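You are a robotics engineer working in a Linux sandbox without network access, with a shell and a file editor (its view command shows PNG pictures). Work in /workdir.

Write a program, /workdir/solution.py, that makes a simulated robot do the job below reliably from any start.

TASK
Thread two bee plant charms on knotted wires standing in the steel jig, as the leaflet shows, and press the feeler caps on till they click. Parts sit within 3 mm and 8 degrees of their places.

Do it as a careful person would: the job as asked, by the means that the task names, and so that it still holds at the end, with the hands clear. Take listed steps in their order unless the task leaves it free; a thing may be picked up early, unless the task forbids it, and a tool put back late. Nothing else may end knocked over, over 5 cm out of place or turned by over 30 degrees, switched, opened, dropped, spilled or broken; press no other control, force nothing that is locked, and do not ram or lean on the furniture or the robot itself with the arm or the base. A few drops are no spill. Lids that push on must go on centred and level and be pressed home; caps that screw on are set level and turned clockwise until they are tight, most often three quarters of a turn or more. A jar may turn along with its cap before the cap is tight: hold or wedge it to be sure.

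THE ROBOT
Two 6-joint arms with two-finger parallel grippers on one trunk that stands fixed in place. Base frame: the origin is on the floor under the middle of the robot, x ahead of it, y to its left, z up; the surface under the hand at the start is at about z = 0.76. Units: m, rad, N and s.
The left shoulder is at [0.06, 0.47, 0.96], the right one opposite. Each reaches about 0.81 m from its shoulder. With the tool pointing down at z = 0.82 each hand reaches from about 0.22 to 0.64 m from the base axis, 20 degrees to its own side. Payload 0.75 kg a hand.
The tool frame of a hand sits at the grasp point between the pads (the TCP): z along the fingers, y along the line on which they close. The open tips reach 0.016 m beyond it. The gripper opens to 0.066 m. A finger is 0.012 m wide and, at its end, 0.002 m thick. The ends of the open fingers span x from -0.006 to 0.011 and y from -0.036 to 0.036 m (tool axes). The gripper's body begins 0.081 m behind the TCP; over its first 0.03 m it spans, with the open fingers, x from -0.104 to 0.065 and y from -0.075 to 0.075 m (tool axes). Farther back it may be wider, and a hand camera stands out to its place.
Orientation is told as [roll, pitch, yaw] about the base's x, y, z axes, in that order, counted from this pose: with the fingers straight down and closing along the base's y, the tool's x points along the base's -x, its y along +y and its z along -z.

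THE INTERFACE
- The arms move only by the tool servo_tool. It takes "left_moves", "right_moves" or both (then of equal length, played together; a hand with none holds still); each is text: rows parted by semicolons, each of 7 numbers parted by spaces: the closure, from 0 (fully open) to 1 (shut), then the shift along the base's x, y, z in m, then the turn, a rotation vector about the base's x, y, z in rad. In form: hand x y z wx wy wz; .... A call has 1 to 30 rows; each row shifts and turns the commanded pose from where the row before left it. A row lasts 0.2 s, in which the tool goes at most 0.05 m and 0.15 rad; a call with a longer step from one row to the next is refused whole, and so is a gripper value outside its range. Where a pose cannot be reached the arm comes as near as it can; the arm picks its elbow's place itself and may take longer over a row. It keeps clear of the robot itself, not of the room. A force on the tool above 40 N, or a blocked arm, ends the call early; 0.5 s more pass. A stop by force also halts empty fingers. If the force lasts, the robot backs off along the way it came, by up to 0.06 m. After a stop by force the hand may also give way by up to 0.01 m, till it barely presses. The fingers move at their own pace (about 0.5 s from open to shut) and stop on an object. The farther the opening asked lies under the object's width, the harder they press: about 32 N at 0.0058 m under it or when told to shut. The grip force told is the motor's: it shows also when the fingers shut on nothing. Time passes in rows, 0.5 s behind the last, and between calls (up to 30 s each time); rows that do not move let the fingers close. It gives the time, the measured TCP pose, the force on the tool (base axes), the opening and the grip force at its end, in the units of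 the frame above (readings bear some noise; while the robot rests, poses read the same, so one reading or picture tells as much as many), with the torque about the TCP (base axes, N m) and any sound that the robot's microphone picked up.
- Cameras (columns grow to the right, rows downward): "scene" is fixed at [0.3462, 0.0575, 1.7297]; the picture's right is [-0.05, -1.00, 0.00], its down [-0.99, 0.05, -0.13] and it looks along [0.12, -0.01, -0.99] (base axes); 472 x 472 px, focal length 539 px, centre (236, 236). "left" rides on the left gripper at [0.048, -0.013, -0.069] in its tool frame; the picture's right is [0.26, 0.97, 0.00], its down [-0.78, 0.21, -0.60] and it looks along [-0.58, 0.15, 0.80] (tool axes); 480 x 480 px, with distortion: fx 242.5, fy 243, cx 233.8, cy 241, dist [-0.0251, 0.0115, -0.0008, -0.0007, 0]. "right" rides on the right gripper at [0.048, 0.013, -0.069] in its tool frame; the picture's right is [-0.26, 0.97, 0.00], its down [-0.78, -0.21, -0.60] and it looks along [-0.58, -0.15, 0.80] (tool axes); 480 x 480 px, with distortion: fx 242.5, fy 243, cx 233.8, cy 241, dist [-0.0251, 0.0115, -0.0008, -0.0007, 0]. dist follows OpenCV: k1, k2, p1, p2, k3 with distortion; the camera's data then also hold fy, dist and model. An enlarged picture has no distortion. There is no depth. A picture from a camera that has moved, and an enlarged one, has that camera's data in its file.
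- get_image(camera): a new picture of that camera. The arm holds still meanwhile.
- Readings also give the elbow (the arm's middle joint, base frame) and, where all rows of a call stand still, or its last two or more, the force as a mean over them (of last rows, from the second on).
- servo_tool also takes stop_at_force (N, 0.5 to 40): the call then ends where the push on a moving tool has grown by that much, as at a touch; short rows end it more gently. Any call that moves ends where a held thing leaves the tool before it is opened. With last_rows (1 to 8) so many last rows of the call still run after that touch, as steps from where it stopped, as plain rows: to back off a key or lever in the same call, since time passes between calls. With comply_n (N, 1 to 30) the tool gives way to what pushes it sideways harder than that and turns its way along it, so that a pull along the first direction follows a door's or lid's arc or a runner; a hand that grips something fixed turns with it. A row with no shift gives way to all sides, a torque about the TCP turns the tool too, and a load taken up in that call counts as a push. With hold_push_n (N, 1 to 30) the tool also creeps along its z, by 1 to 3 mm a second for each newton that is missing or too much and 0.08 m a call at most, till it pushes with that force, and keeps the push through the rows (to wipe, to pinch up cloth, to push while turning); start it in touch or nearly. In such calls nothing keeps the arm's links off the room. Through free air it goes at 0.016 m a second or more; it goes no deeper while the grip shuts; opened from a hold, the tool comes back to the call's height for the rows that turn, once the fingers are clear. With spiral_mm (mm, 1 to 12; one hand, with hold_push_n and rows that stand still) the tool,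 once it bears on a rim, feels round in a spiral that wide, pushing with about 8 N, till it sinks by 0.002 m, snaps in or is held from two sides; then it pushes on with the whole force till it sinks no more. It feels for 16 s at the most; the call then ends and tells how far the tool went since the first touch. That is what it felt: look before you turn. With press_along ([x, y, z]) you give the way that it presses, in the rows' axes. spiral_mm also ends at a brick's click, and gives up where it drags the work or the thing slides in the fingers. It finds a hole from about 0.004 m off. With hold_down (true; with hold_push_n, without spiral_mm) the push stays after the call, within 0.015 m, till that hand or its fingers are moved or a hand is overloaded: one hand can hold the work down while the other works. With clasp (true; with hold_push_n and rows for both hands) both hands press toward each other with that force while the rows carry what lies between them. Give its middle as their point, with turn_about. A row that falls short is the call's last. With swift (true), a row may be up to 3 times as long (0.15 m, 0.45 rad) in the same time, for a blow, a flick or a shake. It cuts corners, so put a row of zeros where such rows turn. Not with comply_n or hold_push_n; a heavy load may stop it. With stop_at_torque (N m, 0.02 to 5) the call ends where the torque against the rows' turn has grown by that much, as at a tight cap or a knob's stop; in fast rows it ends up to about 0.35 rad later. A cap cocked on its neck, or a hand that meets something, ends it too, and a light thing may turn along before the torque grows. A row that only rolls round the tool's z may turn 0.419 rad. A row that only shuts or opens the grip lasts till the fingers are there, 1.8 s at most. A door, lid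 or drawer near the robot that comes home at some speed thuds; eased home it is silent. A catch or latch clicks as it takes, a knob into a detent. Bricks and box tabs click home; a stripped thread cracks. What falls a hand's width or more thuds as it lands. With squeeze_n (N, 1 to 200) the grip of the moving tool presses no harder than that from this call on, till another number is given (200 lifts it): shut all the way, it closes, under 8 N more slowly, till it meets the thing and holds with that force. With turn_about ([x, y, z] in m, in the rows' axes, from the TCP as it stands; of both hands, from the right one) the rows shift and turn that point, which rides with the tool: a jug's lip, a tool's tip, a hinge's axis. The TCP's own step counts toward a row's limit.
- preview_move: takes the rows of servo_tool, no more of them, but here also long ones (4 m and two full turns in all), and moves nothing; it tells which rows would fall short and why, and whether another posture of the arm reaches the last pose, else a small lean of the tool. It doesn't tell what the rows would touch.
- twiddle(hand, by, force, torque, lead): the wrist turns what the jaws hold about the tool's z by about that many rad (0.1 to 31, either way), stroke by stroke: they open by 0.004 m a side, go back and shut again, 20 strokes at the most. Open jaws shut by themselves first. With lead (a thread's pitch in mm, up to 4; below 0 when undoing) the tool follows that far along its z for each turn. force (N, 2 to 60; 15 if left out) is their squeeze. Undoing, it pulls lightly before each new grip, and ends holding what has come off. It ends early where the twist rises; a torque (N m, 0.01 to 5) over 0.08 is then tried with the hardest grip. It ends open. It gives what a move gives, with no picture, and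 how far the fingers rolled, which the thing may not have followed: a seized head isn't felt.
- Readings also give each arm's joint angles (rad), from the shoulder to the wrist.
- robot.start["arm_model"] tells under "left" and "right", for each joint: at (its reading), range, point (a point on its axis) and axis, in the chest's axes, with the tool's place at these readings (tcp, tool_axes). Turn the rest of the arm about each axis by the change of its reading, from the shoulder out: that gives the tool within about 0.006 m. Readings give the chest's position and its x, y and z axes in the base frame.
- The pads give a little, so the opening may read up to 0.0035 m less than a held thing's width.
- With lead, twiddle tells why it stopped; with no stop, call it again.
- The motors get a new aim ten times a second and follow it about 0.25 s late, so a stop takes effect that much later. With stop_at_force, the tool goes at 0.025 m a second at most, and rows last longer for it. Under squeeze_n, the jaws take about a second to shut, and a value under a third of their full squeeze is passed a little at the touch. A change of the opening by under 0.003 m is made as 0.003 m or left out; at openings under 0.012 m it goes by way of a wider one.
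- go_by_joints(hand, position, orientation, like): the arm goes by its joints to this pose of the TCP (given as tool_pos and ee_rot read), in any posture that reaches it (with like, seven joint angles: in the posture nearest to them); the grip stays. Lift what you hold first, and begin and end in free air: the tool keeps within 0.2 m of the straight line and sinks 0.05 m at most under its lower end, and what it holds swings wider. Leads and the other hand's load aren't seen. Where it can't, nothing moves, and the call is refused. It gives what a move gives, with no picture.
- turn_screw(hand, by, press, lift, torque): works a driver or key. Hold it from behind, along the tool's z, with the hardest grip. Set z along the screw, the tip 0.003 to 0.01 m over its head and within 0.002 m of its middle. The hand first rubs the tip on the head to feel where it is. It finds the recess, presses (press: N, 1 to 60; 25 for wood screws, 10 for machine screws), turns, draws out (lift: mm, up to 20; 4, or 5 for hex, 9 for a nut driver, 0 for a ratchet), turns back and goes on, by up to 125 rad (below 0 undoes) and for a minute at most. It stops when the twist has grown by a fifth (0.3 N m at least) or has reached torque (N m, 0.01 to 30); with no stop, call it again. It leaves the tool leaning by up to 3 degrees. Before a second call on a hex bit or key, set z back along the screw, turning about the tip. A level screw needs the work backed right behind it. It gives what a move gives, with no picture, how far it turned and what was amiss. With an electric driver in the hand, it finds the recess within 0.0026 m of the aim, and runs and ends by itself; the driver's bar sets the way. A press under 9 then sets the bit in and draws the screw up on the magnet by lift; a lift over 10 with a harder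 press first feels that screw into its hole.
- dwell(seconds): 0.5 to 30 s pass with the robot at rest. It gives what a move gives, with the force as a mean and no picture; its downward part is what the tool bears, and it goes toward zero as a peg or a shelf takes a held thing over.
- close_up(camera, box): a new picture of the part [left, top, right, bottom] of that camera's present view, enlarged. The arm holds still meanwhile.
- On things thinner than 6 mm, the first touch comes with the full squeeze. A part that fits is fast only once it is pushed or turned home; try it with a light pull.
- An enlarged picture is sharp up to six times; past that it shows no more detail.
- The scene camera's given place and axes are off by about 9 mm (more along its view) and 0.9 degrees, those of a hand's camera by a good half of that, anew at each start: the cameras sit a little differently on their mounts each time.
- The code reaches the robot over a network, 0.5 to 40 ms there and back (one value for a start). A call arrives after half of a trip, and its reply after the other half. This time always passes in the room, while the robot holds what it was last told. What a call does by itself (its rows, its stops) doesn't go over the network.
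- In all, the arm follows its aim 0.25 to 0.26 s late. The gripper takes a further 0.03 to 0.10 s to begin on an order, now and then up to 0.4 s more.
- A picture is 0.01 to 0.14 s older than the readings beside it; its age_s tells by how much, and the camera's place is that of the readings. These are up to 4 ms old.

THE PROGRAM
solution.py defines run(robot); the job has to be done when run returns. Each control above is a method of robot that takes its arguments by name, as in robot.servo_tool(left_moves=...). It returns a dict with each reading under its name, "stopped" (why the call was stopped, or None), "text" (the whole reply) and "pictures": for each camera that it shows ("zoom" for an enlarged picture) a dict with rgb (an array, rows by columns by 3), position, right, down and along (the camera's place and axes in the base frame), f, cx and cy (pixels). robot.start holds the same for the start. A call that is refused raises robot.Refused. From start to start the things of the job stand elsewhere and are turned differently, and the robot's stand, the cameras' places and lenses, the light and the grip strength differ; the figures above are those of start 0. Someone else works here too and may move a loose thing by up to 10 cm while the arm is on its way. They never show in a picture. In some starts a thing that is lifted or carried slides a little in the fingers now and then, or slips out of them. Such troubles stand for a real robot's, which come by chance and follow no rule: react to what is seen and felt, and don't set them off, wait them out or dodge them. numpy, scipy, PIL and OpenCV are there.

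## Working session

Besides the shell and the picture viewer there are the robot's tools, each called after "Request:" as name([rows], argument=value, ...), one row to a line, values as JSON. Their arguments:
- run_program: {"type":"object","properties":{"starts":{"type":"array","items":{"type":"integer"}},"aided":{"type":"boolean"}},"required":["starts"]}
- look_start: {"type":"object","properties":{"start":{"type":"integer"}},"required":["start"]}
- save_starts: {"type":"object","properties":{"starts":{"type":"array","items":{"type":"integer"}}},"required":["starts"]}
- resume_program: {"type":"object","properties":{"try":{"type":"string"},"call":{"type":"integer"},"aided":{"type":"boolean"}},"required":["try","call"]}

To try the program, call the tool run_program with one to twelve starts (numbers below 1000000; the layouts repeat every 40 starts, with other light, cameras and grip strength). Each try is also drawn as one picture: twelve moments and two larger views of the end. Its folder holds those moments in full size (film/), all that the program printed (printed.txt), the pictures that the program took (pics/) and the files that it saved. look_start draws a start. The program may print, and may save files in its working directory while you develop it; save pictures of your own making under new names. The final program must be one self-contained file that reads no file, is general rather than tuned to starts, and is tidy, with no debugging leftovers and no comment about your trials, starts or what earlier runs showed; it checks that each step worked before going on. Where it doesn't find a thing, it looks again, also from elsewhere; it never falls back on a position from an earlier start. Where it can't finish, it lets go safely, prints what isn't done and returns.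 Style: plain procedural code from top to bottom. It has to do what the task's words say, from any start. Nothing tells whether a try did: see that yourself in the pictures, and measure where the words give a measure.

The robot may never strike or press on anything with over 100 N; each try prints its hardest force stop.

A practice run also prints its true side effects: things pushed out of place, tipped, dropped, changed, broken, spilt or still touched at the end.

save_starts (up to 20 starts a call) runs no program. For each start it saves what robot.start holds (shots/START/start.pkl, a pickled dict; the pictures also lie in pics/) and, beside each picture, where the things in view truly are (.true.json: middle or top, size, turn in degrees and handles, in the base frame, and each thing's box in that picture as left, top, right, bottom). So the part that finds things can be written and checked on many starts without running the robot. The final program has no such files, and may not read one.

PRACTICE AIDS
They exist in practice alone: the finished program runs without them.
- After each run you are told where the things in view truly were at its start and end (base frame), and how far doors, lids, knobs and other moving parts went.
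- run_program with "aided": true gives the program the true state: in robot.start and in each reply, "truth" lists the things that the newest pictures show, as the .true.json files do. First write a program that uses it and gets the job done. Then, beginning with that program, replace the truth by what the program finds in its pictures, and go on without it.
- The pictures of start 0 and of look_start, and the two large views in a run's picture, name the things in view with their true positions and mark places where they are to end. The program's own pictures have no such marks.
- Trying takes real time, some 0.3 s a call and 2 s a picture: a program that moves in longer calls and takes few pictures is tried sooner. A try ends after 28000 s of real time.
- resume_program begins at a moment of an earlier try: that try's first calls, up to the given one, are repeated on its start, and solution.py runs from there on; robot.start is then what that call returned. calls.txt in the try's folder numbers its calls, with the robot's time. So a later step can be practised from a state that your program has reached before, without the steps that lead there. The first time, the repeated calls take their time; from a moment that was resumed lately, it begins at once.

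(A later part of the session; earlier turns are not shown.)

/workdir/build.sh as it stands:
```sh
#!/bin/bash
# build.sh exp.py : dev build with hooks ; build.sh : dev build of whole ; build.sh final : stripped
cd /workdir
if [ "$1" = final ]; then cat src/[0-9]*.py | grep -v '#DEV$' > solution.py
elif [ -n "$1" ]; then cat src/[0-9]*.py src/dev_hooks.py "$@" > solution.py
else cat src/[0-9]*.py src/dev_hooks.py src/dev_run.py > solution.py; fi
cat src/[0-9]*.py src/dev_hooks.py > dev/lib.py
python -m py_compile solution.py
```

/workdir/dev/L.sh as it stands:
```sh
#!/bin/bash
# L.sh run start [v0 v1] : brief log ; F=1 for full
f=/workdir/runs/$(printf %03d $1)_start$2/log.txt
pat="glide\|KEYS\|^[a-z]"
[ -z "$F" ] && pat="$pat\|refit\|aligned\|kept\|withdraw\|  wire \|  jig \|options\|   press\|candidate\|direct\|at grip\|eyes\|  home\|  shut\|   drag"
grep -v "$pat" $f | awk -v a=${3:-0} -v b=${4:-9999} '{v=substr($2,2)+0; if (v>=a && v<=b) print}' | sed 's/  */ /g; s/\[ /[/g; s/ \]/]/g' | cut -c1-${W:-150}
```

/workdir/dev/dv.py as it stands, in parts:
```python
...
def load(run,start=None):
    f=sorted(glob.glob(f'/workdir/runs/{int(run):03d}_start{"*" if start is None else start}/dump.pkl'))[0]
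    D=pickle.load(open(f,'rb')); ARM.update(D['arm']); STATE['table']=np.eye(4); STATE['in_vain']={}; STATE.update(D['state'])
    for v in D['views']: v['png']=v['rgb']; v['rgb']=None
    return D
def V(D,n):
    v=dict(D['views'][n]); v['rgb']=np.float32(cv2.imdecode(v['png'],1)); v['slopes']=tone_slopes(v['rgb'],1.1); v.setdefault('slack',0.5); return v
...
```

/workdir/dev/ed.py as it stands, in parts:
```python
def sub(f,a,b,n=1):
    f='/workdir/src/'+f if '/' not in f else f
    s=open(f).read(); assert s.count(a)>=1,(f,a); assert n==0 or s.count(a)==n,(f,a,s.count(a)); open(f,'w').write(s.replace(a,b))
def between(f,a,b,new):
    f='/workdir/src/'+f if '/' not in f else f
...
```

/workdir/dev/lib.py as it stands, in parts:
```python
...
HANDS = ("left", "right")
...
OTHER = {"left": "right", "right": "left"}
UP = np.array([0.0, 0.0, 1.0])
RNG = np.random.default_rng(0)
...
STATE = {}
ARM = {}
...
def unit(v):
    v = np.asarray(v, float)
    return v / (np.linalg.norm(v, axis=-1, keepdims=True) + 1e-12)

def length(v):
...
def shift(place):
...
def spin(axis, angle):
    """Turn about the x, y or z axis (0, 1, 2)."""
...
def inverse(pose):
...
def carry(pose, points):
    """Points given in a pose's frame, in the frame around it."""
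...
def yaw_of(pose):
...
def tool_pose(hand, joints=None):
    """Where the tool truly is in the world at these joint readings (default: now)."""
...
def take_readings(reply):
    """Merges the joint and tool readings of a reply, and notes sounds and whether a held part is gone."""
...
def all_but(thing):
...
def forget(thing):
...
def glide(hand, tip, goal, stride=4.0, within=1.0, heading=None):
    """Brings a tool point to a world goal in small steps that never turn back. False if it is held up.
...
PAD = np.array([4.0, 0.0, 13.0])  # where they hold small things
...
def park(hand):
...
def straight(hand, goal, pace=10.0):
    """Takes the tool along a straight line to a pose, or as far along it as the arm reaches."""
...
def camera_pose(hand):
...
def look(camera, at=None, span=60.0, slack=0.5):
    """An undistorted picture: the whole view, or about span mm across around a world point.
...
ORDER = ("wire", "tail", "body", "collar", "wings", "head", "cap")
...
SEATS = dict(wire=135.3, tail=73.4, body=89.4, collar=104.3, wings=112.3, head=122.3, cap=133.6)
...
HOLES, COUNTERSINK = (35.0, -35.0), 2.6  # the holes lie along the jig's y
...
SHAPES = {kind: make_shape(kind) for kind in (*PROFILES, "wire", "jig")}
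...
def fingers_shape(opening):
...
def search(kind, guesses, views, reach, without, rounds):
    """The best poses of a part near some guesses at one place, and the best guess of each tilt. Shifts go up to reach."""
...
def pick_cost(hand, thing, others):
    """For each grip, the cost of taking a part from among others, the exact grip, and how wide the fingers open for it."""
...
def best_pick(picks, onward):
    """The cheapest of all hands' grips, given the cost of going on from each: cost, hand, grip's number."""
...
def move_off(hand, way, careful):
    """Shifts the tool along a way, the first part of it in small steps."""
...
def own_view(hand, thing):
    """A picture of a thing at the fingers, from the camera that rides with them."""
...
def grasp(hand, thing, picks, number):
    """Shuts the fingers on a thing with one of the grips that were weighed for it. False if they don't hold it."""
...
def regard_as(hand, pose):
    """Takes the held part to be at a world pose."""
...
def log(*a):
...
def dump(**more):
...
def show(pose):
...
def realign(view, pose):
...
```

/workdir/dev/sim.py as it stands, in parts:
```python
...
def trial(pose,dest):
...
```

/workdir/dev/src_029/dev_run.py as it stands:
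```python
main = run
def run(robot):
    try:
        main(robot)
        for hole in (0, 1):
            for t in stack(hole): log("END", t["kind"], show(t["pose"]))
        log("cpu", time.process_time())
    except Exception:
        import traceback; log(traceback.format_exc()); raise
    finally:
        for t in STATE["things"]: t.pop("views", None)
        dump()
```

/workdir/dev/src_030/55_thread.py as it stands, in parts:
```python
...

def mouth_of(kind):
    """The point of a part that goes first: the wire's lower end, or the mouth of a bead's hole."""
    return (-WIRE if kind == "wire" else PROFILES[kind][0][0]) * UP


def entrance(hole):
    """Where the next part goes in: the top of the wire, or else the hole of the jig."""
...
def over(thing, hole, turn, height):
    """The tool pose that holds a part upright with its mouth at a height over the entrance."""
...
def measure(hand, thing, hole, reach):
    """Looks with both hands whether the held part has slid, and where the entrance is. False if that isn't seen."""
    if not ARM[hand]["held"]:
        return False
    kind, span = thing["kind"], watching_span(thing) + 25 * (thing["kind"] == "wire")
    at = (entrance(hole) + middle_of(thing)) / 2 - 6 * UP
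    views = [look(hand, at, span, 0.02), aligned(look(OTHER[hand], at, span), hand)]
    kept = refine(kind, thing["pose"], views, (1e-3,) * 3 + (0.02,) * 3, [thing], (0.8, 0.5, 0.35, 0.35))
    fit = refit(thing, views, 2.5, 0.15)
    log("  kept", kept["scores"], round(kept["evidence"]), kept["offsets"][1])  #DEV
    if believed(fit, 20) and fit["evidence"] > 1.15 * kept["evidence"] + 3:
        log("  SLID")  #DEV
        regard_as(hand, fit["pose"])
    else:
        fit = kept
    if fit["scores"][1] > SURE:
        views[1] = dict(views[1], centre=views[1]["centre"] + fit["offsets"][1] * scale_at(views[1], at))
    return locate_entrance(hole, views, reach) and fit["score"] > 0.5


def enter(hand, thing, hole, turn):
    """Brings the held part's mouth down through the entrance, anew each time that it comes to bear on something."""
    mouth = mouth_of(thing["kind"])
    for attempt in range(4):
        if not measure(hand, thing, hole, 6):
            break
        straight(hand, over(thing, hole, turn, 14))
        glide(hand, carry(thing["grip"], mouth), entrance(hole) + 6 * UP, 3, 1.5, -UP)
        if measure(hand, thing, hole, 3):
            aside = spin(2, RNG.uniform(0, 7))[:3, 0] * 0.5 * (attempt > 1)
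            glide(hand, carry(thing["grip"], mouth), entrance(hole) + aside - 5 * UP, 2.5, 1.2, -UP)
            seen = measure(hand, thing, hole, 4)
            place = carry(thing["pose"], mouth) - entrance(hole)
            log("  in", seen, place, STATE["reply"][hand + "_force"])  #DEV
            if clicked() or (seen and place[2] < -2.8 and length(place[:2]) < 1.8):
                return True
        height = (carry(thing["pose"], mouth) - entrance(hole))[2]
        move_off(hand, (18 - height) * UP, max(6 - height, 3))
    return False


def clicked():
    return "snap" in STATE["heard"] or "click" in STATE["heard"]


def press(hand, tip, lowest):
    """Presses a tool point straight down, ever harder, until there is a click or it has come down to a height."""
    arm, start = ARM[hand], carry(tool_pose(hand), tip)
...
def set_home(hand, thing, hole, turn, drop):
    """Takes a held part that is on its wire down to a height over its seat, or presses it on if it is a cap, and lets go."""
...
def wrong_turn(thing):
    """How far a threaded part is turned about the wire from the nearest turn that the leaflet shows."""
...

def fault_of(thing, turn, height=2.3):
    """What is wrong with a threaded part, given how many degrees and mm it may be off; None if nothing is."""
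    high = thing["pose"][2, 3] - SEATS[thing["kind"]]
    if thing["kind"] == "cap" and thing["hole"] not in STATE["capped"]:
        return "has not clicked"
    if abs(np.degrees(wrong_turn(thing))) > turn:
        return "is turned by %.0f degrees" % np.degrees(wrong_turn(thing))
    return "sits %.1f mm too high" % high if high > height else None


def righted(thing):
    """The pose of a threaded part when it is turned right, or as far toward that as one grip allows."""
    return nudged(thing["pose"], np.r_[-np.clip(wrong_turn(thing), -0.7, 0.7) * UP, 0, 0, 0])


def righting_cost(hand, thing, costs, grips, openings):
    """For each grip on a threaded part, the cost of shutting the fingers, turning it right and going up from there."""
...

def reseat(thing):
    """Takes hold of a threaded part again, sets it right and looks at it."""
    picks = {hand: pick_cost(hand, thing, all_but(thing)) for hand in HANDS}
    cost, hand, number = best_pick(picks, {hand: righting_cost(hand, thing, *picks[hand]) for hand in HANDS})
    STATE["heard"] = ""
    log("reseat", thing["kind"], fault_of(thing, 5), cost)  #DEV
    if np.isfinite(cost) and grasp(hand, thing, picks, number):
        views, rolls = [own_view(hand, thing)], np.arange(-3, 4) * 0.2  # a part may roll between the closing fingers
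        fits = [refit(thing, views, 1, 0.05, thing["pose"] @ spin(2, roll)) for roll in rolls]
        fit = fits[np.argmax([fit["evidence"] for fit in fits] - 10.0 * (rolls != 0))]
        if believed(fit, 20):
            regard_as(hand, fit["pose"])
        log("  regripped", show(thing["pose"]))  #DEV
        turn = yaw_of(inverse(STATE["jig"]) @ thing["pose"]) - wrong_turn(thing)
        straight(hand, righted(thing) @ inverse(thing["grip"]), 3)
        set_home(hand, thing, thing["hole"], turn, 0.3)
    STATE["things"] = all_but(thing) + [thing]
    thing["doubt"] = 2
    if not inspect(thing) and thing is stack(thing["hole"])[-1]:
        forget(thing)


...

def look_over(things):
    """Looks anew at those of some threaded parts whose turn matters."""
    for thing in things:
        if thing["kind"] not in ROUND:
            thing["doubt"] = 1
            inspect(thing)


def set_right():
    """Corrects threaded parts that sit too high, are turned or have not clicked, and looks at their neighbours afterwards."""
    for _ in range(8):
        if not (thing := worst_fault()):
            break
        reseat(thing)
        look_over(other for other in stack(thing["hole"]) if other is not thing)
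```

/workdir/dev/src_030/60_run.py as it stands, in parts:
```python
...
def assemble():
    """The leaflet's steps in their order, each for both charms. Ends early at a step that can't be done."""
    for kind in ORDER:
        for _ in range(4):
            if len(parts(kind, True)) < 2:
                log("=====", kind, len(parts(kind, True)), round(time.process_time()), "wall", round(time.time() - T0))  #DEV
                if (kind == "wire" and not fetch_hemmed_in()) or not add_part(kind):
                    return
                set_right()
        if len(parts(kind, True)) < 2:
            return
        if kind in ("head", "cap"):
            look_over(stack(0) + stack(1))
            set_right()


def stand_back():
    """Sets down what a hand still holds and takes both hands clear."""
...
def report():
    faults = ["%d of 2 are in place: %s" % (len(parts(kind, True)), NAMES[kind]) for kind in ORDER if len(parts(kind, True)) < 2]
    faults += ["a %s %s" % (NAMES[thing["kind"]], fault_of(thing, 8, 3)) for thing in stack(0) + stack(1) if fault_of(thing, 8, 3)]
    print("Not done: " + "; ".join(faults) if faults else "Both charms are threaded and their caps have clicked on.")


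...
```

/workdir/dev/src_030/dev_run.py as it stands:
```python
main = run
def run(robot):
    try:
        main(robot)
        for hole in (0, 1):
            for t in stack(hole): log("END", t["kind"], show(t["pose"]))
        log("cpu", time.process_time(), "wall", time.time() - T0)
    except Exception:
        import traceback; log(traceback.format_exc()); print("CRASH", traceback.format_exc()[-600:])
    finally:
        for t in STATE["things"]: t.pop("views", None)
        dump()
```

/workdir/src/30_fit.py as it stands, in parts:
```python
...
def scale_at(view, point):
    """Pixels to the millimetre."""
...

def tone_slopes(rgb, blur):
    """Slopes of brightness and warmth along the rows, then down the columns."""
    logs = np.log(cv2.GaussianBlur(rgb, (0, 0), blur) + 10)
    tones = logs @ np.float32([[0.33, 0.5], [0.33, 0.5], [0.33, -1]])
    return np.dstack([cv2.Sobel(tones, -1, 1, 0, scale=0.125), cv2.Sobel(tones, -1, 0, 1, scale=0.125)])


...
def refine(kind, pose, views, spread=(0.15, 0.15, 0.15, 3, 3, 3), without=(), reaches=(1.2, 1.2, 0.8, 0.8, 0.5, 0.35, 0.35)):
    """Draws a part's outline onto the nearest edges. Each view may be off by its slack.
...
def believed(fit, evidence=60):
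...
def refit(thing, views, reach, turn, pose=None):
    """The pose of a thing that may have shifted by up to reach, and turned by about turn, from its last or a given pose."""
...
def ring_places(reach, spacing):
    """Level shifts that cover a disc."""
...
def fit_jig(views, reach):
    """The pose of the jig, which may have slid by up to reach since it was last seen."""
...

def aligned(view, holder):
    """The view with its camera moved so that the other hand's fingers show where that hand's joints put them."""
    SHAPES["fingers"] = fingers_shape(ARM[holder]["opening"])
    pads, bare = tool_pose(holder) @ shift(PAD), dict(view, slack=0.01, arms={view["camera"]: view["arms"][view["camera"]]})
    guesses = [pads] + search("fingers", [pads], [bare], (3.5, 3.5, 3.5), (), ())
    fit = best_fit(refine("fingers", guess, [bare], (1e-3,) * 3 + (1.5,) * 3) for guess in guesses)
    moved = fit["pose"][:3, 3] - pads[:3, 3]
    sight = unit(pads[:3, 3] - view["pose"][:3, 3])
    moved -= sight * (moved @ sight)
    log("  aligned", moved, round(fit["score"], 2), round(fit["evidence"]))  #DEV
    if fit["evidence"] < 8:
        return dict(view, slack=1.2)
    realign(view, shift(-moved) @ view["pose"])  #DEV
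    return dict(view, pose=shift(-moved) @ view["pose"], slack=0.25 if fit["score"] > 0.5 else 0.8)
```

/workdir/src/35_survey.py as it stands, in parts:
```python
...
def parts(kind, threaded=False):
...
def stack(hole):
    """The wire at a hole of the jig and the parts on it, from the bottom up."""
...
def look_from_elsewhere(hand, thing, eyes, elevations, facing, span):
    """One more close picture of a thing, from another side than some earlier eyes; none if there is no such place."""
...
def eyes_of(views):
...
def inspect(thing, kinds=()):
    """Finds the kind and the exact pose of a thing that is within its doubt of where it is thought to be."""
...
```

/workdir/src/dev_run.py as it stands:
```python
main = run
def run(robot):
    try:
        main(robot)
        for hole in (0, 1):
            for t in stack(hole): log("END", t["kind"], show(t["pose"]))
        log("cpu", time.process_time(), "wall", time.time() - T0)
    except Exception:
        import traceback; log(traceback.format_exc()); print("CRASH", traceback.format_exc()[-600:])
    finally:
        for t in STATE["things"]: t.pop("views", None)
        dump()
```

```bash
cd /workdir; python - <<'E'
import re,glob,numpy as np
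A=[]
for f in sorted(glob.glob('runs/030_start*/log.txt')+glob.glob('runs/029_start*/log.txt')):
    for l in open(f):
        m=re.search(r'v(\d+)\s+aligned \[(.*?)\] (\S+) (\S+)',l)
        if m: A.append((f[5:16],int(m.group(1)),np.linalg.norm([float(x) for x in m.group(2).split()]),float(m.group(3)),float(m.group(4))))
d=np.array([a[2:] for a in A]); print(len(d),np.percentile(d[:,0],[50,75,90,95,98,99]))
for a in A:
    if a[2]>2.6: print(a[0],a[1],round(a[2],1),a[3],a[4])
E
F=1 W=190 dev/L.sh 30 29 44 58;  F=1 W=190 dev/L.sh 30 21 168 180
```

```text
1967 [0.98767404 1.40877601 1.77026857 2.11623623 2.77881192 3.79893862]
029_start1/ 204 3.1 0.58 24.0
029_start1/ 206 2.8 0.66 32.0
029_start1/ 210 3.1 0.57 23.0
029_start1/ 313 3.2 0.47 21.0
029_start1/ 326 2.9 0.44 20.0
029_start1/ 328 2.8 0.51 27.0
029_start1/ 373 2.8 0.43 19.0
029_start1/ 375 4.5 0.43 16.0
029_start11 71 3.4 0.52 42.0
029_start11 210 6.0 0.44 13.0
029_start2/ 228 5.4 0.41 14.0
029_start2/ 260 3.7 0.55 14.0
029_start4/ 154 2.7 0.51 11.0
029_start4/ 156 2.6 0.48 13.0
029_start4/ 162 2.9 0.48 13.0
029_start4/ 249 4.6 0.41 9.0
029_start4/ 289 3.3 0.35 5.0
029_start7/ 134 4.0 0.53 27.0
029_start7/ 191 2.6 0.64 46.0
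029_start7/ 235 5.0 0.44 14.0
029_start7/ 264 3.5 0.52 29.0
029_start8/ 299 2.9 0.49 13.0
029_start8/ 301 4.4 0.42 9.0
029_start9/ 392 6.9 0.44 22.0
029_start9/ 396 6.9 0.43 20.0
029_start9/ 400 7.1 0.43 20.0
030_start22 169 2.8 0.45 12.0
030_start22 239 2.7 0.73 32.0
030_start23 75 2.9 0.63 57.0
030_start23 78 2.7 0.82 48.0
030_start23 220 5.4 0.32 3.0
030_start23 222 4.5 0.39 14.0
030_start23 224 4.1 0.37 10.0
030_start23 282 2.8 0.53 16.0
030_start23 284 4.8 0.45 11.0
030_start25 326 2.9 0.49 11.0
030_start25 332 4.5 0.49 12.0
030_start25 338 4.7 0.5 13.0
030_start27 242 3.5 0.46 25.0
030_start27 244 3.4 0.45 23.0
030_start28 177 3.4 0.51 30.0
030_start28 243 3.4 0.28 -2.0
030_start29 84 2.9 0.43 19.0
030_start29 198 6.1 0.32 3.0
030_start29 202 6.9 0.42 17.0
030_start29 208 6.9 0.44 20.0
030_start29 214 6.9 0.38 9.0
 373.9 v45 aligned [0.04 0.02 -0.48] 0.83 47
 373.9 v45 refit wire [9.05 35.57 177.29] yaw -72.5 tilt 0.3 [0.11 -0.21 -0. 0.48 -1.41 -0.73] [0.74 0.76] 95
 373.9 v45 kept [0.73 0.53] 70 [-0.1 0.01]
 373.9 v45 SLID
 373.9 v45 jig [9.83 0.5 0.99] yaw 0.0 tilt 0.0 [0.84 0.69] 279
 378.2 v47 aligned [0.87 -1.32 -2.04] 0.74 52
 378.2 v47 refit wire [8.66 38.17 160.8] yaw -71.4 tilt 1.0 [-0.24 -0.19 0. -0.97 1.75 0.45] [0.67 0.75] 88
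 378.2 v47 kept [0.67 0.46] 62 [0.13 0.04]
 378.2 v47 SLID
 378.2 v47 jig [9.59 0.88 2.] yaw 0.1 tilt 0.0 [0.81 0.72] 255
 383.5 v49 aligned [0.05 -0.1 -0.29] 0.73 55
 383.5 v49 refit wire [12.77 33.04 155.85] yaw -71.4 tilt 1.4 [0.51 0.32 -0. 1.17 -2.29 -0.98] [0.64 0.79] 91
 383.5 v49 kept [0.64 0.43] 49 [-0.21 -0.07]
 383.5 v49 SLID
 383.5 v49 jig [9.52 1.15 1.8] yaw -0.1 tilt 0.0 [0.8 0.14] 144
 383.5 v49 in False [0.98 -0.9 -5.12] [-1.8, 1.7, 1.2]
 395.9 v51 aligned [0.64 -0.76 -1.64] 0.93 62
 395.9 v51 refit wire [11.82 35.15 175.41] yaw -70.9 tilt 0.7 [-1.65 -1.49 0.02 -2.29 2.88 -0.39] [0.7 0.78] 92
 395.9 v51 kept [0.67 0.7] 84 [-0.02 -0.01]
 395.9 v51 jig [9.61 0.81 1.93] yaw 0.1 tilt 0.0 [0.83 0.72] 286
 407.3 v53 aligned [0.46 -0.61 -1.33] 0.89 63
 407.3 v53 refit wire [7.35 40.46 166.4] yaw -71.4 tilt 2.7 [-1.5 -1.02 -0. -1.55 2.45 -0.58] [0.68 0.74] 87
 407.3 v53 kept [0.67 0.67] 83 [-0.01 -0.]
 407.3 v53 jig [9.74 0.83 1.71] yaw 0.0 tilt 0.0 [0.82 0.72] 272
 422.2 v55 aligned [-0.11 0.16 -0.25] 0.76 55
 422.2 v55 refit wire [6. 39.24 154.61] yaw -71.3 tilt 3.2 [-1.06 -1. 0. -0.98 0.92 -1.12] [0.66 0.74] 85
 422.2 v55 kept [0.64 0.58] 67 [-0.32 -0.09]
 422.2 v55 SLID
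 422.2 v55 jig [9.86 1.31 1.66] yaw 0.3 tilt 0.0 [0.8 0.17] 149
 422.2 v55 in False [1.23 -1.09 -5.92] [0.4, -0.3, 1.9]
 431.4 v57 aligned [0.61 -0.68 -1.3] 0.94 57
 431.4 v57 refit wire [5.56 41.24 176.53] yaw -71.3 tilt 4.7 [-1.46 -0.83 -0.02 -1.54 2.76 0.03] [0.69 0.8] 92
 431.4 v57 kept [0.68 0.72] 86 [0.19 0.06]
 431.4 v57 jig [9.77 0.7 1.66] yaw 0.0 tilt 0.0 [0.84 0.71] 280
1516.6 v168 refit wings [-71.08 52.7 199.] yaw 11.8 tilt 101.3 [-0.23 -0.06 0.26 0.28 -0.42 0.44] [0.75 0.88 0.7] 196
1516.6 v168 studied [-71.08 52.7 199.] yaw 11.8 tilt 101.3 [0.24 -0.26 -0.03 0.43 0.15 -0.5] [0.75 0.88 0.7] 196 [26. 14. 12. 8. 7. 44. 34. 28. 24.]
1516.6 v168 direct 0.8080925489662278
1516.6 v168 thread wings right 1 -180 tool z [-0.01 0.26 -0.97] x [-0. -0.97 -0.26]
1542.5 v170 aligned [0.18 0.46 -0.95] 0.58 33
1542.5 v170 refit wings [9.49 -30.11 159.32] yaw -179.3 tilt 0.3 [-0.09 -0.35 0.26 0.04 0.3 -0.1] [0.71 0.95] 126
1542.5 v170 kept [0.71 0.96] 125 [0.38 -0.14]
1542.5 v170 wire [7.6 -34.15 135.47] yaw -0.0 tilt 1.7 [0.6 0.82] [40. 89.2] 60
1547.0 v172 aligned [-0.11 -0.44 0.33] 0.53 31
1547.0 v172 refit wings [7.8 -32. 143.12] yaw -179.3 tilt 0.4 [-0.1 -0.34 0.21 0.23 1.57 -1.49] [0.74 0.92] 136
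1547.0 v172 kept [0.72 0.17] 39 [-0.25 -0.22]
1547.0 v172 SLID
1547.0 v172 wire [7.88 -32.77 134.24] yaw -0.0 tilt 1.4 [0.64 0.86] [36.4 83.2] 60
1550.8 v174 aligned [0.09 0.73 -0.84] 0.51 33
1550.8 v174 refit wings [6.31 -34.37 130.63] yaw -179.4 tilt 0.3 [0.04 0.14 -0.21 -0.27 -1.34 1.48] [0.71 0.96] 124
1550.8 v174 kept [0.71 0.24] 41 [-0.35 0.04]
1550.8 v174 SLID
1550.8 v174 wire [6.47 -34.23 138.92] yaw -0.0 tilt 2.2 [0.49 0.82] [38. 50.] 35
1550.8 v174 in False [-1.54 -1.64 -8.67] [5.9, 5.0, 0.2]
1560.3 v176 aligned [0.26 0.72 -1.03] 0.58 33
1560.3 v176 refit wings [6.82 -34.59 157.38] yaw -179.4 tilt 0.8 [-0.03 -0.57 0.06 0.1 0.03 -0.05] [0.74 0.95] 128
1560.3 v176 kept [0.74 0.95] 127 [0.19 -0.05]
1560.3 v176 wire [6.45 -34.4 135.63] yaw -0.0 tilt 2.2 [0.57 0.84] [41.2 86.4] 59
1565.7 v178 aligned [0.19 0.77 -1.21] 0.59 39
1565.7 v178 refit wings [5.6 -34.92 146.04] yaw 179.7 tilt 0.3 [-0.06 -0.22 0.07 0.02 0.04 -0.04] [0.74 0.96] 128
1565.7 v178 kept [0.74 0.96] 128 [0.2 -0.06]
1565.7 v178 wire [6.46 -34.46 136.46] yaw 0.0 tilt 2.1 [0.58 0.83] [40. 88.4] 60
1575.9 v180 aligned [-0.06 -0.46 0.66] 0.5 33
1575.9 v180 refit wings [7.78 -33.21 133.65] yaw 179.8 tilt 1.4 [-0.06 -0.46 0.19 0.4 1.57 -1.67] [0.73 0.92] 138
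1575.9 v180 kept [0.74 0.16] 40 [-0.3 -0.21]
1575.9 v180 SLID
1575.9 v180 wire [7.65 -32.69 135.36] yaw 0.0 tilt 2.0 [0.59 0.82] [33.6 64.8] 45
1575.9 v180 in True [0.21 -0.48 -5.64] [3.8, 3.3, 0.5]
1585.3 v180 home [9.24 -34.72 115.77] yaw -179.9 tilt 2.1 [0.1, 0.7, 1.5]
1586.4 v180 withdraw [-0.05 -0.42 0.91] [4.78 5.34 6.43 6.67 7.53 8.81 10.61 14.65 15.]
```

```bash
cd /workdir/dev; python - <<'E'
from ed import *
s=open('../src/30_fit.py').read()
i=s.index('def aligned(')
s=s[:i]+'''def aligned(view, holder, witness=None):
    """The view with its camera moved so that the other hand's fingers show where that hand's joints put them.

    Where they fit in several places, a witness may decide: a held part whose pose is known.
    """
    def candidate(guess):
        fit = refine("fingers", guess, [bare], (1e-3,) * 3 + (1.5,) * 3)
        moved = (fit["pose"] - pads)[:3, 3] @ (np.eye(3) - np.outer(sight, sight))
        shifted = dict(view, pose=shift(-moved) @ view["pose"], slack=0.25 if fit["score"] > 0.5 else 0.8)
        support = refine(witness["kind"], witness["pose"], [shifted], (1e-3,) * 6, [witness], (0.6, 0.35))["evidence"] if witness else 0
        return fit["evidence"] + 0.5 * support - 0.4 * moved @ moved, shifted

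    SHAPES["fingers"] = fingers_shape(ARM[holder]["opening"])
    pads, bare = tool_pose(holder) @ shift(PAD), dict(view, slack=0.01, arms={view["camera"]: view["arms"][view["camera"]]})
    sight = unit(pads[:3, 3] - view["pose"][:3, 3])
    guesses = list(shift(ring_places(1.5, 1.5) @ view["pose"][:3, :3].T) @ pads) + search("fingers", [pads], [bare], (3.5, 3.5, 3.5), (), ())[:1]
    evidence, shifted = max(map(candidate, guesses), key=lambda trial: trial[0])
    log("  aligned", view["pose"][:3, 3] - shifted["pose"][:3, 3], shifted["slack"], round(evidence))  #DEV
    if evidence > 8: realign(view, shifted["pose"])  #DEV
    return shifted if evidence > 8 else dict(view, slack=1.2)


'''
open('../src/30_fit.py','w').write(s)
sub('55_thread.py','aligned(look(OTHER[hand], at, span), hand)]','aligned(look(OTHER[hand], at, span), hand, thing)]')
E
tail -3 ../src/30_fit.py | cat -A | tail -4; tail -c 200 src_030/30_fit.py | cat -A | tail -4; cd ..; ./build.sh; cd dev; cat > al1.py <<'E'
from dv import *
import sys, re, lib, time
out=[]
lib.log=lambda *a: out.append(a); lib.mark=lambda *a:None; lib.realign=lambda *a:None
for st in map(int,sys.argv[1:]):
    D=load(30,st); L=open(f'../runs/030_start{st}/log.txt').read().split('\n'); grip=None; inthread=False
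    for k,l in enumerate(L):
        m=re.match(r'\s*\S+ v(\d+) thread (\w+) (\w+)',l)
        if m:
            n,kind,hand=int(m.group(1)),m.group(2),m.group(3)
            own=[v for v in D['views'][:n] if v['camera']==hand and v.get('marks') and v['marks'][0][0]==kind and v['marks'][0][1][2,3]>150][-1]
            for h in HANDS: ARM[h].update(own['cal'][h])
            T=max(own['marks'],key=lambda m:m[3])[1]; grip=inverse(tool_pose(hand,own['arms'][hand][0]))@T; inthread=True; row=[]
            print(f'\n{st} v{n} {kind}',end=' ')
        if 'grasp' in l or 'home' in l: inthread=False
        m=re.match(r'\s*\S+ v(\d+)\s+aligned \[(.*?)\]',l)
        if m and inthread and 'kept' in L[k+2]:
            v=V(D,int(m.group(1))-1); STATE['things']=[]
            for h in HANDS: ARM[h].update(v['cal'][h],joints=v['arms'][h][0],opening=v['arms'][h][1])
            v['pose']=camera_pose(v['camera']); old=np.array([float(x) for x in m.group(2).split()])
            w=dict(kind=kind,pose=tool_pose(hand)@grip); a=aligned(v,hand,w); new=v['pose'][:3,3]-a['pose'][:3,3]
            print(new.round(1) if length(new-old)<0.5 else f'{old.round(1)}=>{new.round(1)}',end=' ')
E
(python al1.py 21 22 23 >o1.txt & python al1.py 25 29 27 > o2.txt; wait); cat o1.txt o2.txt | sed 's/  */ /g; s/\[ /[/g; s/ \]/]/g' | grep "=>" | cut -c1-420
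```

```text
    return shifted if evidence > 8 else dict(view, slack=1.2)$
$
$
e"] < 8:$
        return dict(view, slack=1.2)$
    realign(view, shift(-moved) @ view["pose"])  #DEV$
    return dict(view, pose=shift(-moved) @ view["pose"], slack=0.25 if fit["score"] > 0.5 else 0.8)$
21 v142 collar [-0.1 0.1 0.9] [-0.2 0.4 0.2] [0.1 -0.2 0.1]=>[-0.2 0.4 0.5] 
21 v168 wings [0.1 0.3 -0.8] [-0.1 -0.4 0.3]=>[0.2 0.7 -1.2] [0.1 0.7 -0.8] [0.3 0.7 -1.] [0.2 0.8 -1.2] [-0.1 -0.5 0.7]=>[0.2 1. -1.2] 
21 v221 cap [1. -0.6 -0.] [0.6 -0.6 -0.9]=>[1. -0.6 -0.] [0.2 -0.2 -0.2]=>[-0.3 0.2 -0.1] 
22 v132 wire [0.9 -0.3 1.6] [0.8 -0.5 1.7] [-0.2 -0.5 2.5]=>[1. -0.6 1.7] 
22 v163 tail [1.3 -0.7 1.7] [1.3 -0.9 1.7] [1.6 -1.2 2.] [1.5 -0.9 1.6] [1.5 -1. 1.5] [0.2 -0.2 0.5]=>[0. 0. 0.] 
22 v341 cap [0.8 0.5 0.4] [0.5 0.3 0.3] [0.4 0.2 -0.6]=>[0.6 0.4 0.7] 
23 v76 wire [-2.2 -0.7 1.4]=>[-1.6 -0.5 0.7] [-1. -0.4 0.7] [-0.9 -0.4 0.5] 
23 v114 tail [1. 0.5 0.7]=>[0.1 -0.1 1.] [0.9 0.5 0.2] [0.8 0.5 0.3] 
23 v127 tail [0.7 -0.3 1.4]=>[0.3 -0. 1.7] [0.6 -0.4 1.4] [0.7 -0.7 1.5] 
23 v218 wings [-4.1 3. 1.8]=>[0.6 -0.4 1.] [-3.6 2.5 0.8]=>[0.3 -0.2 1.1] [-3.3 2.3 0.9]=>[0. 0. 0.] 
23 v278 cap [-0. 0. -0.]=>[-0.9 0.2 1.4] [-2.3 0.8 1.3]=>[-1.5 0.4 1.4] [-4.3 1.7 1.1]=>[0. 0. 0.] 
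25 v277 cap [-0.3 0.4 0.7]=>[1. -0.9 0.7] [-0.1 0.3 1.7] [-0.4 0.4 -0.6]=>[0. 0. 0.] 
25 v300 cap [0.8 0.4 -0.9] [0.9 0.3 -0.9] [0.7 0.2 -0.9] [0.8 0.4 -1.] [0.8 0.4 -0.8] [0.8 0.2 -1.1] [0.7 0.3 -1.3] [0.8 0.3 -1.] [0.8 0.2 -1.] [0.7 0.4 -1.1] [0.7 0.2 -1.2] [0.7 0.3 -0.8] [2.4 1.5 -0.3]=>[1. 0.4 -0.8] [1.1 0.5 -0.6] [0.6 0.3 -0.1] [3.7 2.6 0.4]=>[1. 0.5 -0.5] [1. 0.5 -0.3] [1.1 0.6 -0.3] [3.8 2.7 0.4]=>[1.1 0.5 -0.5] 
29 v43 wire [0. 0. -0.5]=>[0.5 -0.6 -1.3] [0.9 -1.3 -2.] [0. -0.1 -0.3]=>[0.8 -1.4 -1.5] [0.6 -0.8 -1.6] [0.5 -0.6 -1.4] [-0.1 0.2 -0.2]=>[0.7 -1.2 -1.4] [0.8 -0.9 -1.4] [0.7 -1. -1.2] [-0. 0.1 -0.1] 
29 v68 wire [-0. 0.2 1.3] [-0.1 0.1 1.2] [0.1 -0.1 1.1]=>[-0.6 0.1 1.5] 
29 v196 wings [4.9 2.6 -2.6]=>[1.1 0.6 -0.7] [1. 0.5 -0.5] [-5.2 -3.7 -2.6]=>[1.1 0.5 -0.4] [0.9 0.4 -0.9] [1.2 0.6 -0.6] [-5.2 -3.6 -2.7]=>[0.9 0.4 -0.6] [1.1 0.6 -0.6] [1.2 0.5 -0.9] [-5. -3.6 -3.]=>[0. 0. 0.] [1.2 0.6 -0.9]=>[-0.4 -0.1 0.7] [1. 0.4 -0.8] [1. 0.4 -0.6]=>[0. 0. 0.] 
29 v273 cap [0.1 -0.3 1.1] [-0.3 -0.4 1.6] [0.5 -0.2 -0.3]=>[0. 0. 0.] 
27 v112 wire [-0.3 0.1 0.2]=>[0.7 -0.4 0.7] [0.8 -0.5 0.4] [0.8 -0.6 0.7] 
27 v142 tail [0.6 -0.3 1.4] [0.6 -0.3 1.1] [0.4 -0.3 0.8]=>[1. -0.6 0.7] 
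27 v169 body [-0. 0.1 -0.2]=>[0.4 -0.4 0.7] [-0. 0. 0.5] [-0.1 0.1 -0.1] 
27 v238 wings [-0.3 0.2 0.3] [-3.2 1.5 0.2]=>[0.7 -0.4 0.3] [-3.1 1.5 0.1]=>[0.9 -0.5 0.4] 
27 v313 cap [0.9 0.6 -0.7]=>[0.2 0.1 -0.7] [0.8 0.3 -1.3]=>[0.3 0.4 1.1] [0.2 0. -0.5] 
```

```bash
cd /workdir/dev; cat lean.py; cat ../runs/030_start20/printed.txt | head -30; grep END ../runs/030_start20/log.txt; cat exp_slide.py | head -30
```

```text
import pickle,glob,numpy as np,cv2
np.set_printoptions(precision=2,suppress=True,linewidth=200)
im=np.full((500,1000,3),255,np.uint8)
for k in (0,1):
    for r in (1,2,3,4): cv2.circle(im,(250+500*k,250),60*r,(200,200,200),1)
    cv2.line(im,(250+500*k,0),(250+500*k,500),(200,200,200)); cv2.line(im,(0,250),(1000,250),(200,200,200))
for f in sorted(glob.glob('/workdir/runs/02[67]_*/dump.pkl')):
    try: d=pickle.load(open(f,'rb'))
    except Exception as e: print(f,e); continue
    J=d['state']['jig']; seen=set()
    for v in d['views']:
        for kind,pose,off,score in v.get('marks',[]):
            key=pose.tobytes()
            if kind=='wire' and score>0.68 and key not in seen and pose[2,3]>128 and pose[2,3]<138:
                seen.add(key)
                p=np.linalg.inv(J)@pose
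                if abs(p[0,3])<6 and abs(abs(p[1,3])-35)<6:
                    lean=p[:2,2]*110; o=p[:2,3]-[0,35*np.sign(p[1,3])]
                    cv2.circle(im,(int(250+60*lean[0]),int(250-60*lean[1])),2,(0,0,200),-1)
                    cv2.circle(im,(int(750+60*o[0]),int(250-60*o[1])),2,(200,0,0),-1)
cv2.imwrite('m.png',im)
Both charms are threaded and their caps have clicked on.
2379.6 v263 END wire [ 11.89  34.75 135.27] yaw -0.1 tilt 1.4
2379.6 v263 END tail [10.39 34.9  73.39] yaw -2.5 tilt 1.4
2379.6 v263 END body [10.78 34.86 89.38] yaw -20.0 tilt 1.4
2379.6 v263 END collar [ 11.14  34.82 104.28] yaw 8.7 tilt 1.4
2379.6 v263 END wings [ 11.95  33.33 111.87] yaw -0.2 tilt 1.5
2379.6 v263 END head [ 12.36  32.62 122.25] yaw -3.1 tilt 1.0
2379.6 v263 END cap [ 13.53  33.26 134.86] yaw 2.3 tilt 1.8
2379.6 v263 END wire [  8.53 -33.66 135.29] yaw -0.1 tilt 0.8
2379.6 v263 END tail [  8.9  -34.42  73.4 ] yaw 11.9 tilt 0.8
2379.6 v263 END body [  8.81 -34.22  89.39] yaw -0.7 tilt 0.8
2379.6 v263 END collar [  8.72 -34.04 104.29] yaw 0.1 tilt 0.8
2379.6 v263 END wings [  6.88 -34.89 111.69] yaw 0.5 tilt 1.8
2379.6 v263 END head [  6.4  -35.02 121.56] yaw 0.6 tilt 2.5
2379.6 v263 END cap [  6.53 -35.59 134.38] yaw -179.3 tilt 1.8

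def run(robot):
    wake(robot)
    try:
        if prepare():
            for k in range(2):
                log("=====", "wire", k)
                if not fetch_hemmed_in(): break
                if k == 0 and any(t.get("hemmed") for t in STATE["things"]):
                    add_part("wire")
                else:
                    break
            for t in STATE["things"]:
                if t["kind"] in ("body", "wings", "head", "cap"): log("END", t["kind"], show(t["pose"]), round(cost_when_due(t), 1))
        stand_back()
    except Exception:
        import traceback; log(traceback.format_exc()); raise
    finally:
        dump()
```

```bash
cd /workdir; f=$(ls shots/0/*/*.true.json shots/0/*.true.json 2>/dev/null | head -1); echo $f; head -c 900 $f; echo; tail -3 runs/030_start20/calls.txt | cut -c1-200; python - <<'E'
import re,glob,numpy as np
for f in sorted(glob.glob('/workdir/runs/030_start*/log.txt')):
    import pickle
    d=pickle.load(open(f.replace('log.txt','dump.pkl'),'rb')); J=d['state']['jig']; o=[]
    for t in d['state']['things']:
        if t['kind']=='cap': p=(np.linalg.inv(J)@t['pose'])[:3,3]-[0,(35,-35)[t['hole']],133.6]; o.append((t['hole'],p.round(1).tolist(),round(float(np.hypot(*p[:2])),1)))
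    print(f[14:25],sorted(o))
E
```

```text
shots/0/pics/000_left.true.json
{"time_s": 0.0, "things": [{"name": "knotted twin wire", "centre": [0.548, 0.146, 0.832], "size": [0.005, 0.005, 0.121], "yaw": -90.0, "tilt": 1, "foot_top_z": [0.772, 0.893], "box": [171, 232, 178, 268]}, {"name": "tail bead", "centre": [0.445, 0.155, 0.78], "size": [0.012, 0.012, 0.01], "yaw": -90.0, "tilt": 0, "foot_top_z": [0.775, 0.784], "box": [184, 179, 191, 186]}, {"name": "striped body bead", "centre": [0.553, -0.17, 0.771], "size": [0.014, 0.014, 0.022], "yaw": -106.0, "tilt": 0, "foot_top_z": [0.76, 0.782], "box": [2, 202, 15, 211]}, {"name": "collar bead", "centre": [0.445, 0.205, 0.779], "size": [0.014, 0.014, 0.008], "yaw": -90.0, "tilt": 0, "foot_top_z": [0.775, 0.783], "box": [212, 183, 219, 190]}, {"name": "eyelet with wings", "centre": [0.421, -0.001, 0.778], "size": [0.056, 0.009, 0.018], "yaw": -169.0, "tilt": 3, "foot_top_z": [0.768, 0.789], "box": [85, 135, 99, 171]
1316 2370.3 s close_up
1317 2377.7 s servo_tool
1318 2379.6 s servo_tool
030_start20 [(0, [4.3, -1.8, 1.3], 4.6), (1, [-2.7, -0.6, 0.8], 2.7)]
030_start21 [(0, [-0.2, -1.3, 0.4], 1.3), (1, [1.9, -1.6, 1.0], 2.5)]
030_start22 [(0, [1.8, 2.5, 0.6], 3.1), (1, [-2.0, -2.7, 0.5], 3.4)]
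030_start23 [(0, [3.1, -0.7, 0.6], 3.1), (1, [-1.8, -0.9, 0.3], 2.0)]
030_start24 [(0, [-0.9, -0.9, 0.4], 1.3), (1, [-1.4, -2.3, 0.6], 2.7)]
030_start25 [(0, [2.0, -2.3, 0.9], 3.1), (1, [0.1, -2.4, 0.8], 2.4)]
030_start26 [(0, [-2.3, -1.8, 0.2], 2.9), (1, [-0.6, -2.4, 0.7], 2.4)]
030_start27 [(0, [-2.3, -1.1, 1.0], 2.6), (1, [-1.6, -1.0, 0.4], 1.9)]
030_start28 [(0, [-1.8, -2.7, 0.7], 3.2), (1, [0.3, -2.7, 0.6], 2.7)]
030_start29 [(0, [6.2, -2.6, 0.2], 6.7), (1, [0.9, -0.2, 0.6], 0.9)]
030_start30 [(0, [-0.4, 3.2, 0.2], 3.2), (1, [3.0, -1.6, 0.6], 3.4)]
030_start31 [(0, [1.4, -1.1, 0.8], 1.8), (1, [4.6, 2.9, 0.8], 5.4)]
```

```bash
cd /workdir/dev; python - <<'E'
from ed import *
between('55_thread.py','def enter(','def clicked(','''def enter(hand, thing, hole, turn):
    """Brings the held part's mouth down through the entrance, anew each time that it comes to bear on something.

    Where the pictures leave the entry in doubt, it counts once the part has gone deep enough twice.
    """
    mouth, was_deep = mouth_of(thing["kind"]), False
    for attempt in range(4):
        if not measure(hand, thing, hole, 6):
            break
        straight(hand, over(thing, hole, turn, 14))
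        glide(hand, carry(thing["grip"], mouth), entrance(hole) + 6 * UP, 3, 1.5, -UP)
        if measure(hand, thing, hole, 3):
            aside = spin(2, RNG.uniform(0, 7))[:3, 0] * 0.5 * (attempt > 1)
            glide(hand, carry(thing["grip"], mouth), entrance(hole) + aside - 5 * UP, 2.5, 1.2, -UP)
            seen = measure(hand, thing, hole, 4)
            place = carry(thing["pose"], mouth) - entrance(hole)
            log("  in", seen, place, STATE["reply"][hand + "_force"])  #DEV
            deep = place[2] < -2.8 and length(place[:2]) < 1.8
            if clicked() or (deep and (seen or was_deep)):
                return True
            was_deep = deep
        height = (carry(thing["pose"], mouth) - entrance(hole))[2]
        move_off(hand, (18 - height) * UP, max(6 - height, 3))
    return False


''')
between('55_thread.py','def fault_of(','def righted(','''def fault_of(thing, turn, height, aside):
    """What is wrong with a threaded part, given how many degrees and mm it may be off; None if nothing is."""
    high, lean = thing["pose"][2, 3] - SEATS[thing["kind"]], length(thing.get("aside", [0]))
    if thing["kind"] == "cap" and thing["hole"] not in STATE["capped"]:
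        return "has not clicked"
    if abs(np.degrees(wrong_turn(thing))) > turn:
        return "is turned by %.0f degrees" % np.degrees(wrong_turn(thing))
    if high > height:
        return "sits %.1f mm too high" % high
    return "stands %.1f mm aside" % lean if lean > aside else None


''')
between('55_thread.py','def reseat(','def look_over(','''def stand_up(hand, cap, place):
    """Draws a held cap from the place where it leant to just past the upright, where its wire then rests in the jig's hole."""
    heading = -unit(cap["aside"])
    glide(hand, cap["grip"][:3, 3], place - cap.pop("aside") + REST * heading + 0.4 * UP, 1.6, 0.4, heading)
    log("  stood", cap["pose"][:3, 3] - place, heading)  #DEV


def reseat(thing):
    """Takes hold of a threaded part again, sets it right and looks at it."""
    picks = {hand: pick_cost(hand, thing, all_but(thing)) for hand in HANDS}
    cost, hand, number = best_pick(picks, {hand: righting_cost(hand, thing, *picks[hand]) for hand in HANDS})
    STATE["heard"] = ""
    log("reseat", thing["kind"], fault_of(thing, 5, 2.3, 2.5), cost)  #DEV
    if np.isfinite(cost) and grasp(hand, thing, picks, number):
        place = thing["pose"][:3, 3]
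        views, rolls = [own_view(hand, thing)], np.arange(-3, 4) * 0.2  # a part may roll between the closing fingers
        fits = [refit(thing, views, 1, 0.05, thing["pose"] @ spin(2, roll)) for roll in rolls]
        fit = fits[np.argmax([fit["evidence"] for fit in fits] - 10.0 * (rolls != 0))]
        if believed(fit, 20):
            place = place + (fit["pose"] - tool_pose(hand) @ thing["grip"])[:3, 3] * 0
            regard_as(hand, fit["pose"])
        log("  regripped", show(thing["pose"]), place)  #DEV
        turn = yaw_of(inverse(STATE["jig"]) @ thing["pose"]) - wrong_turn(thing)
        if abs(np.degrees(wrong_turn(thing))) > 2.5:
            straight(hand, righted(thing) @ inverse(thing["grip"]), 3)
        if "aside" in thing:
            stand_up(hand, thing, place)
        set_home(hand, thing, thing["hole"], turn, 0.3)
    STATE["things"] = all_but(thing) + [thing]
    thing["doubt"] = 2
    if not inspect(thing) and thing is stack(thing["hole"])[-1]:
        forget(thing)


def look_at_leans():
    """Notes how far each cap stands aside of its hole, by pictures that show the caps together with the jig."""
    both, views = dict(kind="jig", pose=STATE["jig"] @ shift(50 * UP), doubt=15), []
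    for hand in HANDS:
        park(OTHER[hand])
        for _ in range(2):
            views += look_from_elsewhere(hand, both, eyes_of(views), (15, 40), np.zeros(3), 175)
    for cap in parts("cap", True):
        cap.pop("aside", None)
    if len(views) < 2 or not believed(jig := fit_jig(views, 6), 100):
        return
    views = [dict(moved_view(view, offset, jig["pose"][:3, 3]), slack=0.3) for view, offset in zip(views, jig["offsets"])]
    for cap in parts("cap", True):
        if believed(fit := refit(cap, views, 4, 0.05), 60):
            cap["aside"] = (fit["pose"][:3, 3] - carry(jig["pose"], [0, HOLES[cap["hole"]], 0])) * [1, 1, 0]
            log("LEAN", cap["hole"], cap["aside"], round(length(cap["aside"]), 2), fit["offsets"].ravel(), show(fit["pose"]))  #DEV


def worst_fault(aside):
    """The threaded part that is to be set right first, or None. A cap turns the whole charm along, and wings turn the head."""
    for kind in ("cap", *ORDER[:-1]):
        for thing in parts(kind, True):
            if fault_of(thing, 5.5 if kind != "cap" and thing is stack(thing["hole"])[-1] else 6.8, 2.3, aside):
                return thing
    return None


''')
s=open('../src/55_thread.py').read()
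i=s.index('def set_right(')
s=s[:i]+'''def set_right(finished=False):
    """Corrects threaded parts that sit too high, are turned or have not clicked, and finished charms that lean too far."""
    for attempt in range(12 if finished else 8):
        if finished:
            look_at_leans()
        if not (thing := worst_fault(2.6 if attempt < 7 else np.inf)):
            break
        reseat(thing)
        look_over(other for other in stack(thing["hole"]) if other is not thing)


'''
s=s.replace('''def mouth_of(kind):''','''REST = 1.7  # how far a cap stands aside when its wire's foot is in the middle of the jig's hole, which has some play


def mouth_of(kind):''',1)
s=s.replace('''        views[1] = dict(views[1], centre=views[1]["centre"] + fit["offsets"][1] * scale_at(views[1], at))''','''        views[1] = moved_view(views[1], fit["offsets"][1], at)''')
s=s.replace('''            place = place + (fit["pose"] - tool_pose(hand) @ thing["grip"])[:3, 3] * 0\n''','')
open('../src/55_thread.py','w').write(s)
sub('30_fit.py','''def tone_slopes(''','''def moved_view(view, offset, at):
    """The view with all things showing aside by an offset, which is in mm at a world point."""
    return dict(view, centre=view["centre"] + offset * scale_at(view, at))


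def tone_slopes(''')
sub('60_run.py','''            look_over(stack(0) + stack(1))
            set_right()''','''            look_over(stack(0) + stack(1))
            set_right(finished=kind == "cap")''')
sub('60_run.py','''fault_of(thing, 8, 3)) for thing in stack(0) + stack(1) if fault_of(thing, 8, 3)]''','''fault) for thing in stack(0) + stack(1) if (fault := fault_of(thing, 8, 3, 3))]''')
E
cat > mkres.py <<'E'
import pickle,base64,sys,zlib
run,st,body=sys.argv[1:4]
d=pickle.load(open(f'/workdir/runs/{int(run):03d}_start{st}/dump.pkl','rb'))
b=base64.b64encode(zlib.compress(pickle.dumps((d['arm'],d['state'])))).decode()
open('/workdir/dev/exp_res.py','w').write(f'''
import base64, zlib
def restore(robot):
    arm, state = pickle.loads(zlib.decompress(base64.b64decode("{b}")))
    ARM.update(arm); STATE.update(state); STATE["robot"] = robot
    pics = robot.start.setdefault("pictures", {{}})
    for c in HANDS:
        if c not in pics: pics[c] = robot.get_image(camera=c)["pictures"][c]
    take_readings(robot.start)
def run(robot):
    global CAP
    CAP = 20000
    try:
        restore(robot)
        experiment()
    except Exception:
        import traceback; log(traceback.format_exc()); print("CRASH", traceback.format_exc()[-900:])
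    finally:
        dump()
'''+open(body).read())
E
cat > exp_lean.py <<'E'
def truth():
    r = STATE["robot"].get_image(camera="scene")
    t = r.get("truth")
    t = t.get("things", t) if isinstance(t, dict) else t
    try:
        log("TRUTH", [(x["name"][:9], x["centre"], x["yaw"], x["tilt"]) for x in t if any(w in x["name"] for w in ("cap", "jig", "wire", "wings", "head"))])
    except Exception:
        log("TRUTH?", str(t)[:1500])
def experiment():
    for _ in range(2):
        look_at_leans()
    for k in range(6):
        look_at_leans()
        for h in HANDS * 2: park(h)
        truth()
        cap = sorted(parts("cap", True), key=lambda c: c["hole"])[k % 2]
        reseat(cap)
        look_over(o for o in stack(cap["hole"]) if o is not cap)
    look_at_leans()
    stand_back()
    truth()
    report()
E
python mkres.py 30 22 exp_lean.py; cd ..; ./build.sh dev/exp_res.py; tail -2 runs/030_start22/calls.txt; tail -1 runs/030_start22/log.txt;  tail -1 runs/030_start20/log.txt; tail -qn1 runs/030_start*/calls.txt
```

```text
1755 3270.1 s servo_tool
1756 3271.5 s servo_tool
3271.5 v361 cpu 445.583080105 wall 3615.18483042717
2379.6 v263 cpu 334.177035692 wall 2850.0414729118347
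1318 2379.6 s servo_tool
1512 2729.1 s servo_tool
1756 3271.5 s servo_tool
1474 2841.6 s servo_tool
1741 3314.3 s servo_tool
1954 3385.2 s servo_tool
1445 2545.0 s servo_tool
1846 3610.3 s servo_tool
1455 2490.2 s servo_tool
2027 3262.7 s servo_tool
1590 2919.6 s servo_tool
1857 3543.5 s servo_tool
```

```bash
cd /workdir/dev; python mkres.py 30 20 exp_lean.py; cd ..; ./build.sh dev/exp_res.py; python dev/lint.py 2>&1 | tail
```

```text
unused ['make_grips', 'make_shape', 'run']
```

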